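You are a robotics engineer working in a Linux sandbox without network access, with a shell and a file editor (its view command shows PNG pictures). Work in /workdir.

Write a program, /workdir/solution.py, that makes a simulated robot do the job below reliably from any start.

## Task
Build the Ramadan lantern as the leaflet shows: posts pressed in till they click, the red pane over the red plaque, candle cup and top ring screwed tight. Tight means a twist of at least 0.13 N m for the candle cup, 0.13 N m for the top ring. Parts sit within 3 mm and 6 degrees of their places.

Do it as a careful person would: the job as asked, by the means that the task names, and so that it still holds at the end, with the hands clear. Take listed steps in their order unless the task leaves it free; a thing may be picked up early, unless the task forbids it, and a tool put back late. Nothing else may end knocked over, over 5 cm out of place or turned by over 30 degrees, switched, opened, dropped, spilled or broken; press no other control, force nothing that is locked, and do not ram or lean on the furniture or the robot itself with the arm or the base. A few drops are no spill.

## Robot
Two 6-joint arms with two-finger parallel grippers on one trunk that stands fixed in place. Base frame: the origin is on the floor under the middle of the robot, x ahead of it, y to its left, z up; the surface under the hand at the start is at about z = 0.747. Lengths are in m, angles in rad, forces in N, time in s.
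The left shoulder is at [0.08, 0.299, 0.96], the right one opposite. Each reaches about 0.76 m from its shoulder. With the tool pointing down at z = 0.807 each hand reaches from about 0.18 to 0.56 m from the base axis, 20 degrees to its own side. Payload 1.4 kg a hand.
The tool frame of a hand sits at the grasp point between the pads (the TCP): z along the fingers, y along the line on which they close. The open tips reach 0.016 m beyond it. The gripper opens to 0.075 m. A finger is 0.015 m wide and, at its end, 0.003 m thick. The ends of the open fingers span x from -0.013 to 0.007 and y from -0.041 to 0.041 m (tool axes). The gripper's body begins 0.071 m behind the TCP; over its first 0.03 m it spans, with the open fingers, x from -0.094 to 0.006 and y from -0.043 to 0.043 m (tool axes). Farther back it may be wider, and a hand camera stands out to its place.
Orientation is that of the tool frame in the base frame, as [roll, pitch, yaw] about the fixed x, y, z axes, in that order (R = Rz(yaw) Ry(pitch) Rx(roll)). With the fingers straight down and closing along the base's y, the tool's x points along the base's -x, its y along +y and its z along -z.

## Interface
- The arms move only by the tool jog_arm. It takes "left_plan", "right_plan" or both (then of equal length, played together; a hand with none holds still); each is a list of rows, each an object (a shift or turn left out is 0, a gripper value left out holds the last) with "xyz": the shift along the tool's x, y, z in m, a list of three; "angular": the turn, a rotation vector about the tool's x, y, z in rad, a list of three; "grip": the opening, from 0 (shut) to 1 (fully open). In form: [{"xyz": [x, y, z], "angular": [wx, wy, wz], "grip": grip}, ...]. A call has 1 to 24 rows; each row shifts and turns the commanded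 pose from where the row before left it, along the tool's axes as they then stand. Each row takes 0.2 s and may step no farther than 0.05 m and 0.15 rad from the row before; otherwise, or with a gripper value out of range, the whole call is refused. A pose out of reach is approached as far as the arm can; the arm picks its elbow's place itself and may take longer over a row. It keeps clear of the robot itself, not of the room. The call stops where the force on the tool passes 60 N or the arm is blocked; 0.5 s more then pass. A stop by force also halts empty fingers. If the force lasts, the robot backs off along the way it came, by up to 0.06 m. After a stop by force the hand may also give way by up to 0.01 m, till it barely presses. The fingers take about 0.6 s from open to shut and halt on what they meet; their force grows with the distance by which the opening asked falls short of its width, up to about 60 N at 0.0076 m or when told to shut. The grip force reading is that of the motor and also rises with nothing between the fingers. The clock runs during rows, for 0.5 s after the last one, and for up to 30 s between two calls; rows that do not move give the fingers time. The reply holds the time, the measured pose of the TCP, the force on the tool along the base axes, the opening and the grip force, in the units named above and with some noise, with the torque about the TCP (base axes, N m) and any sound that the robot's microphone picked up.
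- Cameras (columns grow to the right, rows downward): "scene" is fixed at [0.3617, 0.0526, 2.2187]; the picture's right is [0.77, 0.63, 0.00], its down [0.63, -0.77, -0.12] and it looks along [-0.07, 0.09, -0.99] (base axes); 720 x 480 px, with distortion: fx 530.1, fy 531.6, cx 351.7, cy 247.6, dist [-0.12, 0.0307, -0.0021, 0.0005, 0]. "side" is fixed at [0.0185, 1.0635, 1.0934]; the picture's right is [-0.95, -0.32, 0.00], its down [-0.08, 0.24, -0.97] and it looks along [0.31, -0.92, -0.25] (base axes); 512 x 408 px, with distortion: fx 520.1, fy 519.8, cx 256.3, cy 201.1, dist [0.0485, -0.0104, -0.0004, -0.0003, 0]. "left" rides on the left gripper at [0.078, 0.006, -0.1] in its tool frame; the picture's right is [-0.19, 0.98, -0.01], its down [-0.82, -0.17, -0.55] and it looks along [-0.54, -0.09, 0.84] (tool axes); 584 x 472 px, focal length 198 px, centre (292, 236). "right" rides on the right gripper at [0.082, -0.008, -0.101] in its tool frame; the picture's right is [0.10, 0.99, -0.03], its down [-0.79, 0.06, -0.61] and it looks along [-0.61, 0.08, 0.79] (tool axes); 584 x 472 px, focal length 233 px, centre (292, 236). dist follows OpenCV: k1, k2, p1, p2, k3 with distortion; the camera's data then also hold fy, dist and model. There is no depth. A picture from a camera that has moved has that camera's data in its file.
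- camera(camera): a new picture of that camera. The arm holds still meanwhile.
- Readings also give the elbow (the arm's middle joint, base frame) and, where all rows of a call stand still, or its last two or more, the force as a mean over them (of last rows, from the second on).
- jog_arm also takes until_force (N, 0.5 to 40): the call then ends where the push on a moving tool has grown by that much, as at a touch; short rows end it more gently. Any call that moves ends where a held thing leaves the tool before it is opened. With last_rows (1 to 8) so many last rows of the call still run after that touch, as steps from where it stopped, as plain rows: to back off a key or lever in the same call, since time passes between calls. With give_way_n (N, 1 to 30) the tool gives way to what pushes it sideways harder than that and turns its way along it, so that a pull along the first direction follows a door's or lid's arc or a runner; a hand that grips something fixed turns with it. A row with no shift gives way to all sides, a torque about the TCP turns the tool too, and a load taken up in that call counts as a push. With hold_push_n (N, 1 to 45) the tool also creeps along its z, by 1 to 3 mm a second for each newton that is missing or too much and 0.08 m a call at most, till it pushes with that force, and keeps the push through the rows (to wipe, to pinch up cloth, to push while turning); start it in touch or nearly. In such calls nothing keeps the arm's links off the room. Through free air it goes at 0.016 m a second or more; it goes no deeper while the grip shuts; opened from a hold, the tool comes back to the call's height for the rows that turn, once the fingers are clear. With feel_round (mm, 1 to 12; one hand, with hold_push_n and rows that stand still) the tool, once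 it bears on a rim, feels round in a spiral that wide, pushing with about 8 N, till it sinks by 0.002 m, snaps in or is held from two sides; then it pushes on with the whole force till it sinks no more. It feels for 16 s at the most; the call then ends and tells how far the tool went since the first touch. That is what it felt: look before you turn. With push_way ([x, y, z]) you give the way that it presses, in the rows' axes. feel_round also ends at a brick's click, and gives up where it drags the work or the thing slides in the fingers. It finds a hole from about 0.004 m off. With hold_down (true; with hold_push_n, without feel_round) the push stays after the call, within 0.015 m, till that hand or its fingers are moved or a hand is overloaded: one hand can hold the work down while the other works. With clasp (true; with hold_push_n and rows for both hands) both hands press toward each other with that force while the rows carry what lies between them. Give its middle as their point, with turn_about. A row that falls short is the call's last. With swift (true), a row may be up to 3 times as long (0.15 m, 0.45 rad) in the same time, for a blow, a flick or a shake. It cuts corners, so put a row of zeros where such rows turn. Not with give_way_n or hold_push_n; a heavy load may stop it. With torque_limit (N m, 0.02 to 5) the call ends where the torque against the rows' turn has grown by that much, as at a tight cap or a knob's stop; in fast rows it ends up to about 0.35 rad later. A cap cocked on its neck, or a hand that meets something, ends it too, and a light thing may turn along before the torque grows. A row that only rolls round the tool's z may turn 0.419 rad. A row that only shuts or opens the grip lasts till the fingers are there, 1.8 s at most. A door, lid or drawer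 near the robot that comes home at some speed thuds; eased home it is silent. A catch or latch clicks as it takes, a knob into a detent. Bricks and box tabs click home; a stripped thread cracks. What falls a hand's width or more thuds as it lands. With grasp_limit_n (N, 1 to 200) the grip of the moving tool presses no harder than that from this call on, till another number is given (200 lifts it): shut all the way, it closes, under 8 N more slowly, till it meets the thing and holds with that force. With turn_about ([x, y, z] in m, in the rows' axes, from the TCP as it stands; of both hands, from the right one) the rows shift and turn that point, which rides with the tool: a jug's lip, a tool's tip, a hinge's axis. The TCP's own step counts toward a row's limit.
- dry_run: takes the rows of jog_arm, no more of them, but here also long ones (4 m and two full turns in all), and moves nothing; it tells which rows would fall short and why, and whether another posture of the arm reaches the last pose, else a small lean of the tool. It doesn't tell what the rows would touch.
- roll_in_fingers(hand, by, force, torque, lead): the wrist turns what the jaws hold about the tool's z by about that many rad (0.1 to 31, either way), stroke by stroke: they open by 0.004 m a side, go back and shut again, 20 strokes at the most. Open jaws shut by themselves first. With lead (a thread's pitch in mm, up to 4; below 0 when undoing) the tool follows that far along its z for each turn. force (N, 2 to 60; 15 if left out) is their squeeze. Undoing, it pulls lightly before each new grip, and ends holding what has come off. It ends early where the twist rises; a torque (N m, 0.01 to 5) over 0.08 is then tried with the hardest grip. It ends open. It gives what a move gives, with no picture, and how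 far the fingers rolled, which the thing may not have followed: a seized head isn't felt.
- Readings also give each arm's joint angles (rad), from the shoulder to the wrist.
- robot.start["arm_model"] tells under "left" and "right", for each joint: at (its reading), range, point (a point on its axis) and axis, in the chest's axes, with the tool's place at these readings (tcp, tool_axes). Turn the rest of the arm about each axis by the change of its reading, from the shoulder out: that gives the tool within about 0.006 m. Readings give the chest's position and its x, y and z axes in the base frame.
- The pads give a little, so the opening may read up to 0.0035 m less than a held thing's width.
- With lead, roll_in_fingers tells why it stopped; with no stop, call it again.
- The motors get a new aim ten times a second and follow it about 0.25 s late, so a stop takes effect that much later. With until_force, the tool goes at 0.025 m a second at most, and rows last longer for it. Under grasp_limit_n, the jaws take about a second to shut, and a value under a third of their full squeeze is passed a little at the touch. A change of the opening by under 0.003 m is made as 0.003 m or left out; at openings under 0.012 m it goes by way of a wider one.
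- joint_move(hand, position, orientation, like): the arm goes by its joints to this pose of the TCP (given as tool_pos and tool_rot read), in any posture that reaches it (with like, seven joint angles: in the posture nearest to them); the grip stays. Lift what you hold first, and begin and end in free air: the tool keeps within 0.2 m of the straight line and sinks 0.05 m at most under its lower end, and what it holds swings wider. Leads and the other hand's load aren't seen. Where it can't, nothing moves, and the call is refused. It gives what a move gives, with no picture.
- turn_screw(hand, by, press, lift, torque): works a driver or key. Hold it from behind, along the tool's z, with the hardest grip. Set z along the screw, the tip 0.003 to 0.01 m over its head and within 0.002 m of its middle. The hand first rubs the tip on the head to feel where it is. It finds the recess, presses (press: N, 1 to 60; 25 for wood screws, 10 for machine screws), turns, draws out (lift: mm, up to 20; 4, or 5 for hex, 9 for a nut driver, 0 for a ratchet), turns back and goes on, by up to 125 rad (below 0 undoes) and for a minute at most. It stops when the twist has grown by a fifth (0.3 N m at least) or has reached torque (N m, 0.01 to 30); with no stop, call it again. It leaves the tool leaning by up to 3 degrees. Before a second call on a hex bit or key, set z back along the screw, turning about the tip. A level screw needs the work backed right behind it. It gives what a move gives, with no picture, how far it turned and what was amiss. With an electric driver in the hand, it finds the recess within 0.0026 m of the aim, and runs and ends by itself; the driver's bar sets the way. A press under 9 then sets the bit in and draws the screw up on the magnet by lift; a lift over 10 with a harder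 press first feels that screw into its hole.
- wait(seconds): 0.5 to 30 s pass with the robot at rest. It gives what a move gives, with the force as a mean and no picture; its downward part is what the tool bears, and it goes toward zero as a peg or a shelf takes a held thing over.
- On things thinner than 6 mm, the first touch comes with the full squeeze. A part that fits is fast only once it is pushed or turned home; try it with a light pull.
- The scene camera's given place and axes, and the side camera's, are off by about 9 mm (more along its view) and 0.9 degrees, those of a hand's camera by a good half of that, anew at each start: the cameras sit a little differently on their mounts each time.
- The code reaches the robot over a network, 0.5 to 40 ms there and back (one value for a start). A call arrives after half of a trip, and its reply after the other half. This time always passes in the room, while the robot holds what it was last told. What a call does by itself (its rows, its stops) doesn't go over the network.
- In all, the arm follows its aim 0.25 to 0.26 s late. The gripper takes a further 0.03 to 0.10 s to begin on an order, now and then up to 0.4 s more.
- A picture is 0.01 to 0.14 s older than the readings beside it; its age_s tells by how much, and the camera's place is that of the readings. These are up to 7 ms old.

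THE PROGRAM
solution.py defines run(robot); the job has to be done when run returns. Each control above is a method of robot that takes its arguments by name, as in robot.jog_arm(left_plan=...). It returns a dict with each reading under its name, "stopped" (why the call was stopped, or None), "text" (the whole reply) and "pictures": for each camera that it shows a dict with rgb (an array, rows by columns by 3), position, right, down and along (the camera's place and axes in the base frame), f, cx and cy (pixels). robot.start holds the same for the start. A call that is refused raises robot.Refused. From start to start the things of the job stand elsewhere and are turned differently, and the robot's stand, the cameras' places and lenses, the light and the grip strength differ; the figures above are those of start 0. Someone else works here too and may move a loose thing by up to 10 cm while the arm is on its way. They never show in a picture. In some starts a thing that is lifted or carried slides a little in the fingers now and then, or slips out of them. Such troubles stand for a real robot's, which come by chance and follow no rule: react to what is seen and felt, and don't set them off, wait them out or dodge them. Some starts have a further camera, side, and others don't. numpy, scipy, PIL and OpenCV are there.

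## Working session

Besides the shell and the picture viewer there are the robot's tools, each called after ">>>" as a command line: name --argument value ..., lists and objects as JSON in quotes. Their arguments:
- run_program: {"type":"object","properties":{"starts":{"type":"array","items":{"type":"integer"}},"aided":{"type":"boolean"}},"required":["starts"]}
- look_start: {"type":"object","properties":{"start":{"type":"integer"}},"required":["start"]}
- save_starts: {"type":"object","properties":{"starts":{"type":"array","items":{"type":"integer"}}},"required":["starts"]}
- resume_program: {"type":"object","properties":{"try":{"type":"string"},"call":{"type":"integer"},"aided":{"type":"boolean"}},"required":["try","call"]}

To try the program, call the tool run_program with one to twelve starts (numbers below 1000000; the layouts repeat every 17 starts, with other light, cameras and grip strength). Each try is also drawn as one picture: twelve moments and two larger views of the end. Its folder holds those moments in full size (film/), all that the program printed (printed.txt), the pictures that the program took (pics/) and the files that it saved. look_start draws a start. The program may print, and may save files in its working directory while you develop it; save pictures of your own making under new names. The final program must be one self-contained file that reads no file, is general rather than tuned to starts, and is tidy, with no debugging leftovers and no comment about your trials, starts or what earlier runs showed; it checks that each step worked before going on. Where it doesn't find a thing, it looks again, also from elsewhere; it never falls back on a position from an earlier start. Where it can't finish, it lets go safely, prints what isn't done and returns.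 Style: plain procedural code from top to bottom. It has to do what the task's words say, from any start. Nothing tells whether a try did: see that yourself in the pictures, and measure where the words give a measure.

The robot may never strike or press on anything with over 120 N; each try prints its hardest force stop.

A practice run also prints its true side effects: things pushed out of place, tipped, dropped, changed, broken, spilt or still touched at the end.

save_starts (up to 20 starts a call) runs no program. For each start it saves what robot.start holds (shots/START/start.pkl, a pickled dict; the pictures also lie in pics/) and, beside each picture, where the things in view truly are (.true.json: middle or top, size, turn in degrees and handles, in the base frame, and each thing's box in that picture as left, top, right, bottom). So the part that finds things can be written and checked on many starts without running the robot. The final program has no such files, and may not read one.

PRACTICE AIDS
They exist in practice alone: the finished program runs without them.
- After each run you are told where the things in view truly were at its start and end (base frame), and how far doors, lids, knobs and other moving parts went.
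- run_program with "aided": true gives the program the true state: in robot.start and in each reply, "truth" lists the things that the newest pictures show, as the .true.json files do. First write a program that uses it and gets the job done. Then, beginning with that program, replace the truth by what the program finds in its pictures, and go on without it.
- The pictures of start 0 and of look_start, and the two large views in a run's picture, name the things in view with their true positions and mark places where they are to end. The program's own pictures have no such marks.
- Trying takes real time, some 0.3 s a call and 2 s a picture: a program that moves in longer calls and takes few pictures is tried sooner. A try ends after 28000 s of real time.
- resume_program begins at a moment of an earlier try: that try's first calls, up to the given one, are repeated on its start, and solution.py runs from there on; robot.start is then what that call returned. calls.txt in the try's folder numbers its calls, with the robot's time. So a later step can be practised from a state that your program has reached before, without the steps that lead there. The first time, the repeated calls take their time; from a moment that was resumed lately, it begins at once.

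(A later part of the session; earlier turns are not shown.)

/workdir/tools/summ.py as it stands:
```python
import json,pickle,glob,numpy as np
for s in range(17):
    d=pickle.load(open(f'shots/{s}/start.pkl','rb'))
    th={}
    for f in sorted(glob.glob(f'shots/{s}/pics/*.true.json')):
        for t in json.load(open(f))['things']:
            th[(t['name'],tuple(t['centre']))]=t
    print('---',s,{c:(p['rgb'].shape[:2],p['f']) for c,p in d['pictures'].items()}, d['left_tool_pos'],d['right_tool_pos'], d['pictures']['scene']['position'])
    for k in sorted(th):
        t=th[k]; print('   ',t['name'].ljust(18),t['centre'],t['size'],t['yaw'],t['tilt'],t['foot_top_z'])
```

```bash
cd /workdir && sed -i "s/t=th\[k\]; print.*/t=th[k]; print('   ',t['name'].ljust(18),t['centre'],t.get('size'),t.get('yaw'),t.get('tilt'),t.get('foot_top_z'), {a:b for a,b in t.items() if a not in ('name','centre','size','yaw','tilt','foot_top_z','box')} or '')/" tools/summ.py && python3 tools/summ.py > view/summ.txt; grep -e '---' view/summ.txt; for n in plinth leaflet "post board" "pane board" "top ring" "candle cup" "lantern candle" roof; do grep "$n" view/summ.txt; done; grep -v -e '---' view/summ.txt | cut -c1-22 | sort | uniq -c
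```

```text
--- 0 {'scene': ((480, 720), 530.1), 'right': ((472, 584), 233.3), 'left': ((472, 584), 198.5), 'side': ((408, 512), 520.1)} [0.275, 0.2842, 0.9693] [0.2717, -0.0086, 0.97] [0.3617 0.0526 2.2187]
--- 1 {'scene': ((480, 720), 622.9), 'right': ((472, 584), 209.1), 'left': ((472, 584), 184.2), 'side': ((408, 512), 451.4)} [0.1949, 0.5209, 0.9752] [0.2729, -0.0057, 0.9759] [-0.0335 -0.1356  2.1309]
--- 2 {'scene': ((480, 720), 590.5), 'right': ((472, 584), 196.9), 'left': ((472, 584), 213.3), 'side': ((408, 512), 563.9)} [0.305, 0.1345, 0.9703] [0.2637, -0.4583, 0.9678] [0.145  0.1533 1.8279]
--- 3 {'scene': ((480, 720), 525.7), 'right': ((472, 584), 218.9), 'left': ((472, 584), 197.8), 'side': ((408, 512), 522.2)} [0.3341, 0.4191, 0.9639] [0.3161, -0.3482, 0.9627] [0.313  0.3652 2.2384]
--- 4 {'scene': ((480, 720), 436.9), 'right': ((472, 584), 225.5), 'left': ((472, 584), 227.2), 'side': ((408, 512), 558.3)} [0.0859, 0.6458, 0.9746] [0.2714, 0.0288, 0.9751] [ 0.4236 -0.0078  1.7687]
--- 5 {'scene': ((480, 720), 506.4), 'right': ((472, 584), 210.9), 'left': ((472, 584), 188.2), 'side': ((408, 512), 438.7)} [0.3048, 0.1353, 1.0084] [0.2923, -0.1598, 1.014] [ 0.5892 -0.2062  1.7788]
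--- 6 {'scene': ((480, 720), 465.1), 'right': ((472, 584), 191.1), 'left': ((472, 584), 211.4), 'side': ((408, 512), 547.3)} [0.3163, 0.3609, 1.0302] [0.3146, -0.3473, 0.9728] [0.1504 0.158  1.9622]
--- 7 {'scene': ((480, 720), 511.7), 'right': ((472, 584), 208.8), 'left': ((472, 584), 212.0), 'side': ((408, 512), 575.2)} [0.2929, 0.2636, 0.9699] [0.2913, -0.4104, 0.9874] [0.3967 0.1173 1.8849]
--- 8 {'scene': ((480, 720), 401.1), 'right': ((472, 584), 208.0), 'left': ((472, 584), 192.8), 'side': ((408, 512), 448.0)} [0.0699, 0.5702, 1.0207] [0.273, 0.0182, 0.9818] [0.4306 0.2531 1.8996]
--- 9 {'scene': ((480, 720), 435.0), 'right': ((472, 584), 188.3), 'left': ((472, 584), 187.3), 'side': ((408, 512), 558.3)} [0.0696, 0.5704, 1.0277] [0.2737, 0.0038, 0.9794] [ 0.3354 -0.0455  1.8216]
--- 10 {'scene': ((480, 720), 604.6), 'right': ((472, 584), 211.4), 'left': ((472, 584), 223.8), 'side': ((408, 512), 551.9)} [0.2919, 0.1633, 0.9801] [0.2605, -0.0839, 1.0194] [0.5208 0.0606 2.1985]
--- 11 {'scene': ((480, 720), 506.3), 'right': ((472, 584), 227.2), 'left': ((472, 584), 206.2), 'side': ((408, 512), 552.8)} [0.2666, 0.453, 1.0136] [0.2931, -0.159, 1.0235] [0.123  0.2769 1.8141]
--- 12 {'scene': ((480, 720), 592.7), 'right': ((472, 584), 193.4), 'left': ((472, 584), 195.3), 'side': ((408, 512), 515.1)} [0.308, 0.1286, 0.9815] [0.2669, -0.4582, 0.98] [0.0514 0.1962 2.1293]
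--- 13 {'scene': ((480, 720), 629.2), 'right': ((472, 584), 210.1), 'left': ((472, 584), 233.1), 'side': ((408, 512), 527.7)} [0.2918, 0.1635, 1.0297] [0.2797, -0.4317, 0.964] [-0.033   0.1104  2.1568]
--- 14 {'scene': ((480, 720), 610.7), 'right': ((472, 584), 190.1), 'left': ((472, 584), 222.9), 'side': ((408, 512), 581.0)} [0.338, 0.205, 0.9884] [0.3141, -0.113, 0.9644] [ 0.7917 -0.0847  2.1327]
--- 15 {'scene': ((480, 720), 543.9), 'right': ((472, 584), 230.6), 'left': ((472, 584), 201.0), 'side': ((408, 512), 462.6)} [0.324, 0.2272, 0.9677] [0.2832, -0.428, 0.9663] [-0.0572  0.3649  2.0931]
--- 16 {'scene': ((480, 720), 492.8), 'right': ((472, 584), 185.9), 'left': ((472, 584), 210.6), 'side': ((408, 512), 558.3)} [0.3383, 0.2038, 0.9682] [0.2914, -0.4131, 0.9666] [0.2309 0.2294 2.1788]
    lantern plinth     [0.357, 0.129, 0.761] [0.124, 0.126, 0.028] 100.0 0 [0.747, 0.775] 
    lantern plinth     [0.449, 0.159, 0.767] [0.136, 0.138, 0.031] 58.0 0 [0.752, 0.783] 
    lantern plinth     [0.471, 0.037, 0.762] [0.134, 0.136, 0.031] 42.0 0 [0.747, 0.777] 
    lantern plinth     [0.423, 0.258, 0.756] [0.132, 0.134, 0.03] -133.0 0 [0.741, 0.771] 
    lantern plinth     [0.486, 0.422, 0.765] [0.125, 0.126, 0.028] -51.0 0 [0.751, 0.779] 
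    lantern plinth     [0.462, 0.002, 0.762] [0.123, 0.125, 0.028] -92.0 0 [0.748, 0.776] 
    lantern plinth     [0.337, 0.392, 0.767] [0.136, 0.138, 0.031] -168.0 0 [0.751, 0.782] 
    lantern plinth     [0.505, 0.128, 0.762] [0.136, 0.138, 0.031] 114.0 0 [0.746, 0.777] 
    lantern plinth     [0.355, 0.358, 0.774] [0.136, 0.138, 0.031] -66.0 0 [0.758, 0.789] 
    lantern plinth     [0.412, 0.341, 0.771] [0.132, 0.134, 0.03] 133.0 0 [0.756, 0.786] 
    lantern plinth     [0.406, 0.001, 0.772] [0.136, 0.138, 0.031] -164.0 0 [0.756, 0.787] 
    lantern plinth     [0.39, -0.066, 0.771] [0.136, 0.138, 0.031] -1.0 0 [0.755, 0.786] 
    lantern plinth     [0.53, -0.008, 0.773] [0.127, 0.128, 0.029] -39.0 0 [0.759, 0.788] 
    lantern plinth     [0.474, 0.08, 0.757] [0.129, 0.13, 0.029] -75.0 0 [0.742, 0.772] 
    lantern plinth     [0.44, 0.028, 0.756] [0.124, 0.125, 0.028] 122.0 0 [0.742, 0.77] 
    lantern plinth     [0.426, 0.122, 0.76] [0.133, 0.135, 0.03] -88.0 0 [0.745, 0.775] 
    lantern plinth     [0.489, 0.125, 0.76] [0.136, 0.138, 0.031] 99.0 0 [0.745, 0.776] 
    lantern leaflet    [0.604, 0.169, 0.88] [0.42, 0.193, 0.265] -89.0 0 [0.747, 1.012] 
    lantern leaflet    [0.589, 0.456, 0.873] [0.42, 0.193, 0.265] -50.0 0 [0.741, 1.006] 
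    lantern leaflet    [0.634, -0.095, 0.88] [0.42, 0.193, 0.265] -98.0 0 [0.747, 1.013] 
    lantern leaflet    [0.58, 0.557, 0.884] [0.42, 0.193, 0.265] -47.0 0 [0.751, 1.017] 
    lantern leaflet    [0.665, -0.01, 0.889] [0.42, 0.193, 0.265] -90.0 0 [0.756, 1.022] 
    lantern leaflet    [0.688, 0.084, 0.874] [0.42, 0.193, 0.265] -87.0 0 [0.742, 1.007] 
    lantern leaflet    [0.675, 0.051, 0.877] [0.42, 0.193, 0.265] -94.0 0 [0.744, 1.01] 
    lantern leaflet    [0.69, 0.066, 0.877] [0.42, 0.193, 0.265] -94.0 0 [0.745, 1.01] 
    post board         [0.345, 0.463, 0.758] [0.236, 0.264, 0.023] -89.0 0 [0.747, 0.77] 
    post board         [0.435, 0.451, 0.764] [0.258, 0.289, 0.025] -92.0 0 [0.752, 0.777] 
    post board         [0.469, 0.285, 0.759] [0.254, 0.285, 0.024] -95.0 0 [0.747, 0.771] 
    post board         [0.205, 0.528, 0.753] [0.25, 0.28, 0.024] -55.0 0 [0.741, 0.765] 
    post board         [0.216, 0.571, 0.762] [0.236, 0.265, 0.023] -59.0 0 [0.751, 0.774] 
    post board         [0.415, 0.29, 0.759] [0.234, 0.262, 0.022] -97.0 0 [0.747, 0.77] 
    post board         [0.155, 0.633, 0.764] [0.258, 0.289, 0.025] -49.0 0 [0.751, 0.776] 
    post board         [0.476, 0.367, 0.759] [0.258, 0.289, 0.025] -93.0 0 [0.746, 0.771] 
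    post board         [0.156, 0.62, 0.771] [0.258, 0.289, 0.025] -49.0 0 [0.758, 0.783] 
    post board         [0.195, 0.61, 0.768] [0.25, 0.28, 0.024] -48.0 0 [0.756, 0.78] 
    post board         [0.393, 0.364, 0.769] [0.258, 0.289, 0.025] -90.0 0 [0.756, 0.781] 
    post board         [0.492, 0.319, 0.771] [0.24, 0.269, 0.023] -80.0 0 [0.759, 0.782] 
    post board         [0.425, 0.351, 0.754] [0.243, 0.273, 0.023] -89.0 0 [0.742, 0.766] 
    post board         [0.433, 0.325, 0.753] [0.235, 0.263, 0.023] -92.0 0 [0.742, 0.764] 
    post board         [0.429, 0.342, 0.757] [0.252, 0.282, 0.024] -94.0 0 [0.744, 0.769] 
    post board         [0.453, 0.376, 0.757] [0.258, 0.289, 0.025] -96.0 0 [0.745, 0.769] 
    pane board         [0.355, -0.173, 0.762] [0.236, 0.264, 0.03] -97.0 0 [0.747, 0.777] 
    pane board         [0.437, -0.173, 0.769] [0.258, 0.289, 0.033] -90.0 0 [0.752, 0.785] 
    pane board         [0.426, -0.326, 0.763] [0.254, 0.285, 0.033] -76.0 0 [0.747, 0.779] 
    pane board         [0.336, -0.371, 0.762] [0.234, 0.262, 0.03] -88.0 0 [0.747, 0.777] 
    pane board         [0.572, 0.135, 0.768] [0.258, 0.289, 0.033] -50.0 0 [0.751, 0.785] 
    pane board         [0.448, -0.253, 0.763] [0.258, 0.289, 0.033] -89.0 0 [0.746, 0.779] 
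    pane board         [0.401, -0.289, 0.773] [0.258, 0.289, 0.033] -85.0 0 [0.756, 0.789] 
    pane board         [0.349, -0.344, 0.772] [0.258, 0.289, 0.033] -90.0 0 [0.755, 0.789] 
    pane board         [0.498, -0.299, 0.774] [0.24, 0.269, 0.031] -105.0 0 [0.759, 0.79] 
    pane board         [0.451, -0.303, 0.758] [0.243, 0.273, 0.031] -82.0 0 [0.742, 0.774] 
    pane board         [0.431, -0.3, 0.757] [0.235, 0.263, 0.03] -94.0 0 [0.742, 0.772] 
    pane board         [0.392, -0.296, 0.761] [0.252, 0.282, 0.032] -94.0 0 [0.744, 0.777] 
    pane board         [0.388, -0.249, 0.761] [0.258, 0.289, 0.033] -97.0 0 [0.745, 0.778] 
    top ring           [0.4, 0.588, 0.76] [0.034, 0.021, 0.044] 19.0 82 [0.746, 0.774] 
    top ring           [0.468, 0.441, 0.772] [0.037, 0.023, 0.048] 129.0 104 [0.755, 0.789] 
    top ring           [0.507, 0.298, 0.767] [0.036, 0.022, 0.048] -34.0 104 [0.75, 0.784] 
    top ring           [0.214, 0.575, 0.76] [0.036, 0.022, 0.047] 82.0 104 [0.744, 0.777] 
    top ring           [0.202, 0.617, 0.77] [0.034, 0.021, 0.044] -74.0 104 [0.754, 0.785] 
    top ring           [0.4, 0.257, 0.766] [0.034, 0.021, 0.044] -13.0 104 [0.751, 0.781] 
    top ring           [0.15, 0.641, 0.772] [0.037, 0.023, 0.048] -90.0 104 [0.755, 0.789] 
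    top ring           [0.53, 0.46, 0.767] [0.037, 0.023, 0.048] -114.0 104 [0.75, 0.784] 
    top ring           [0.129, 0.779, 0.771] [0.037, 0.023, 0.048] 104.0 84 [0.751, 0.792] 
    top ring           [0.183, 0.582, 0.776] [0.036, 0.022, 0.047] -158.0 104 [0.759, 0.792] 
    top ring           [0.482, 0.369, 0.777] [0.037, 0.023, 0.048] -158.0 104 [0.76, 0.793] 
    top ring           [0.523, 0.362, 0.776] [0.037, 0.023, 0.048] 72.0 104 [0.759, 0.793] 
    top ring           [0.564, 0.347, 0.778] [0.034, 0.021, 0.045] -175.0 104 [0.762, 0.794] 
    top ring           [0.452, 0.341, 0.762] [0.035, 0.021, 0.046] 104.0 104 [0.746, 0.777] 
    top ring           [0.52, 0.446, 0.755] [0.034, 0.021, 0.044] 16.0 82 [0.741, 0.769] 
    top ring           [0.309, 0.32, 0.764] [0.036, 0.022, 0.047] -124.0 104 [0.748, 0.781] 
    top ring           [0.517, 0.38, 0.765] [0.037, 0.023, 0.048] 23.0 104 [0.748, 0.782] 
    candle cup         [0.265, 0.347, 0.773] [0.03, 0.03, 0.03] -63.0 0 [0.758, 0.788] 
    candle cup         [0.543, 0.33, 0.781] [0.033, 0.033, 0.033] -4.0 0 [0.764, 0.797] 
    candle cup         [0.596, 0.351, 0.775] [0.033, 0.033, 0.033] -44.0 0 [0.759, 0.792] 
    candle cup         [0.288, 0.479, 0.769] [0.032, 0.032, 0.032] 174.0 0 [0.753, 0.785] 
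    candle cup         [0.27, 0.506, 0.778] [0.03, 0.03, 0.03] -80.0 0 [0.762, 0.793] 
    candle cup         [0.517, 0.268, 0.774] [0.03, 0.03, 0.03] -108.0 0 [0.759, 0.789] 
    candle cup         [0.23, 0.605, 0.78] [0.033, 0.033, 0.033] -101.0 0 [0.764, 0.797] 
    candle cup         [0.596, 0.354, 0.775] [0.033, 0.033, 0.033] -152.0 0 [0.759, 0.792] 
    candle cup         [0.206, 0.512, 0.787] [0.033, 0.033, 0.033] -168.0 0 [0.771, 0.804] 
    candle cup         [0.232, 0.756, 0.784] [0.032, 0.032, 0.032] 116.0 0 [0.768, 0.8] 
    candle cup         [0.494, 0.236, 0.785] [0.033, 0.033, 0.033] 14.0 0 [0.769, 0.802] 
    candle cup         [0.441, 0.239, 0.784] [0.033, 0.033, 0.033] 136.0 0 [0.768, 0.801] 
    candle cup         [0.453, 0.26, 0.786] [0.031, 0.031, 0.031] 133.0 0 [0.771, 0.801] 
    candle cup         [0.532, 0.45, 0.77] [0.031, 0.031, 0.031] -177.0 0 [0.754, 0.785] 
    candle cup         [0.423, 0.25, 0.768] [0.03, 0.03, 0.03] 33.0 0 [0.753, 0.783] 
    candle cup         [0.415, 0.283, 0.773] [0.032, 0.032, 0.032] -146.0 0 [0.757, 0.789] 
    candle cup         [0.382, 0.298, 0.774] [0.033, 0.033, 0.033] 151.0 0 [0.757, 0.79] 
    lantern candle     [0.394, -0.147, 0.788] [0.021, 0.021, 0.058] -9.0 0 [0.758, 0.817] 
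    lantern candle     [0.562, -0.277, 0.796] [0.023, 0.023, 0.064] -27.0 0 [0.764, 0.828] 
    lantern candle     [0.556, -0.297, 0.791] [0.022, 0.022, 0.063] 171.0 0 [0.759, 0.822] 
    lantern candle     [0.608, 0.07, 0.784] [0.022, 0.022, 0.062] 45.0 0 [0.753, 0.815] 
    lantern candle     [0.746, 0.223, 0.792] [0.021, 0.021, 0.059] -54.0 0 [0.762, 0.821] 
    lantern candle     [0.463, -0.397, 0.788] [0.021, 0.021, 0.058] -21.0 0 [0.759, 0.817] 
    lantern candle     [0.546, 0.251, 0.796] [0.023, 0.023, 0.064] -120.0 0 [0.764, 0.828] 
    lantern candle     [0.56, -0.177, 0.791] [0.023, 0.023, 0.064] 135.0 0 [0.759, 0.823] 
    lantern candle     [0.622, 0.246, 0.803] [0.023, 0.023, 0.064] 60.0 0 [0.771, 0.835] 
    lantern candle     [0.676, 0.191, 0.799] [0.022, 0.022, 0.062] -165.0 0 [0.768, 0.83] 
    lantern candle     [0.414, -0.229, 0.801] [0.023, 0.023, 0.064] -62.0 0 [0.769, 0.833] 
    lantern candle     [0.429, -0.339, 0.8] [0.023, 0.023, 0.064] -29.0 0 [0.768, 0.832] 
    lantern candle     [0.655, -0.314, 0.789] [0.021, 0.021, 0.06] -14.0 0 [0.759, 0.819] 
    lantern candle     [0.555, -0.25, 0.784] [0.021, 0.021, 0.06] 11.0 0 [0.754, 0.814] 
    lantern candle     [0.519, -0.173, 0.771] [0.021, 0.021, 0.058] -142.0 0 [0.742, 0.8] 
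    lantern candle     [0.499, -0.416, 0.788] [0.022, 0.022, 0.062] -29.0 0 [0.757, 0.819] 
    lantern candle     [0.516, -0.243, 0.789] [0.023, 0.023, 0.064] -150.0 0 [0.757, 0.821] 
    lantern roof       [0.287, -0.075, 0.8] [0.113, 0.113, 0.083] 28.0 0 [0.758, 0.841] 
    lantern roof       [0.405, -0.094, 0.81] [0.124, 0.124, 0.091] 7.0 0 [0.764, 0.855] 
    lantern roof       [0.348, -0.223, 0.804] [0.122, 0.122, 0.09] 58.0 0 [0.759, 0.849] 
    lantern roof       [0.423, 0.079, 0.793] [0.12, 0.12, 0.088] 104.0 6 [0.74, 0.846] 
    lantern roof       [0.551, 0.177, 0.804] [0.114, 0.114, 0.083] 93.0 0 [0.762, 0.846] 
    lantern roof       [0.261, -0.235, 0.797] [0.112, 0.112, 0.082] -20.0 8 [0.747, 0.848] 
    lantern roof       [0.468, 0.19, 0.809] [0.124, 0.124, 0.091] -65.0 0 [0.764, 0.855] 
    lantern roof       [0.316, -0.148, 0.801] [0.124, 0.124, 0.091] 3.0 7 [0.746, 0.857] 
    lantern roof       [0.466, 0.154, 0.816] [0.124, 0.124, 0.091] 10.0 0 [0.771, 0.861] 
    lantern roof       [0.553, 0.176, 0.812] [0.12, 0.12, 0.088] -166.0 0 [0.768, 0.856] 
    lantern roof       [0.303, -0.195, 0.814] [0.124, 0.124, 0.091] 20.0 0 [0.769, 0.859] 
    lantern roof       [0.292, -0.248, 0.813] [0.124, 0.124, 0.091] -49.0 0 [0.768, 0.859] 
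    lantern roof       [0.436, -0.159, 0.81] [0.115, 0.115, 0.084] 80.0 7 [0.758, 0.861] 
    lantern roof       [0.385, -0.17, 0.795] [0.117, 0.117, 0.086] 38.0 8 [0.741, 0.848] 
    lantern roof       [0.313, -0.201, 0.791] [0.113, 0.113, 0.083] 13.0 7 [0.741, 0.842] 
    lantern roof       [0.344, -0.22, 0.801] [0.121, 0.121, 0.089] 131.0 0 [0.757, 0.845] 
    lantern roof       [0.353, -0.134, 0.802] [0.124, 0.124, 0.091] 51.0 0 [0.757, 0.848] 
     17     blue glass pane   
     17     candle cup        
     68     corner post       
     17     green glass pane  
     17     lantern candle    
      8     lantern leaflet   
     17     lantern plinth    
     17     lantern roof      
     13     pane board        
     16     post board        
     17     red glass pane    
      5     small yellow t-shi
     17     top ring          
      4     washing tub       
     17     yellow glass pane 
```

```bash
cd /workdir && cat > tools/mont.py <<'E'
import pickle,cv2,numpy as np,sys
def lab(im,t):
    im=im.copy(); cv2.putText(im,t,(5,20),0,0.7,(255,255,0),2); return im
for g,ss in enumerate([range(0,6),range(6,12),range(12,17)]):
    ims=[lab(pickle.load(open(f'shots/{s}/start.pkl','rb'))['pictures']['scene']['rgb'],str(s)) for s in ss]
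    while len(ims)<6: ims.append(ims[0]*0)
    m=np.vstack([np.hstack(ims[i:i+2]) for i in (0,2,4)])
    cv2.imwrite(f'view/scene{g}.png',m[...,::-1])
d=pickle.load(open('shots/0/start.pkl','rb'))
for c in ('left','right','side'):
    cv2.imwrite(f'view/s0_{c}.png',cv2.resize(d['pictures'][c]['rgb'],None,fx=2.5,fy=2.5,interpolation=cv2.INTER_CUBIC)[...,::-1])
E
python3 tools/mont.py
```

```text
(no output)
```

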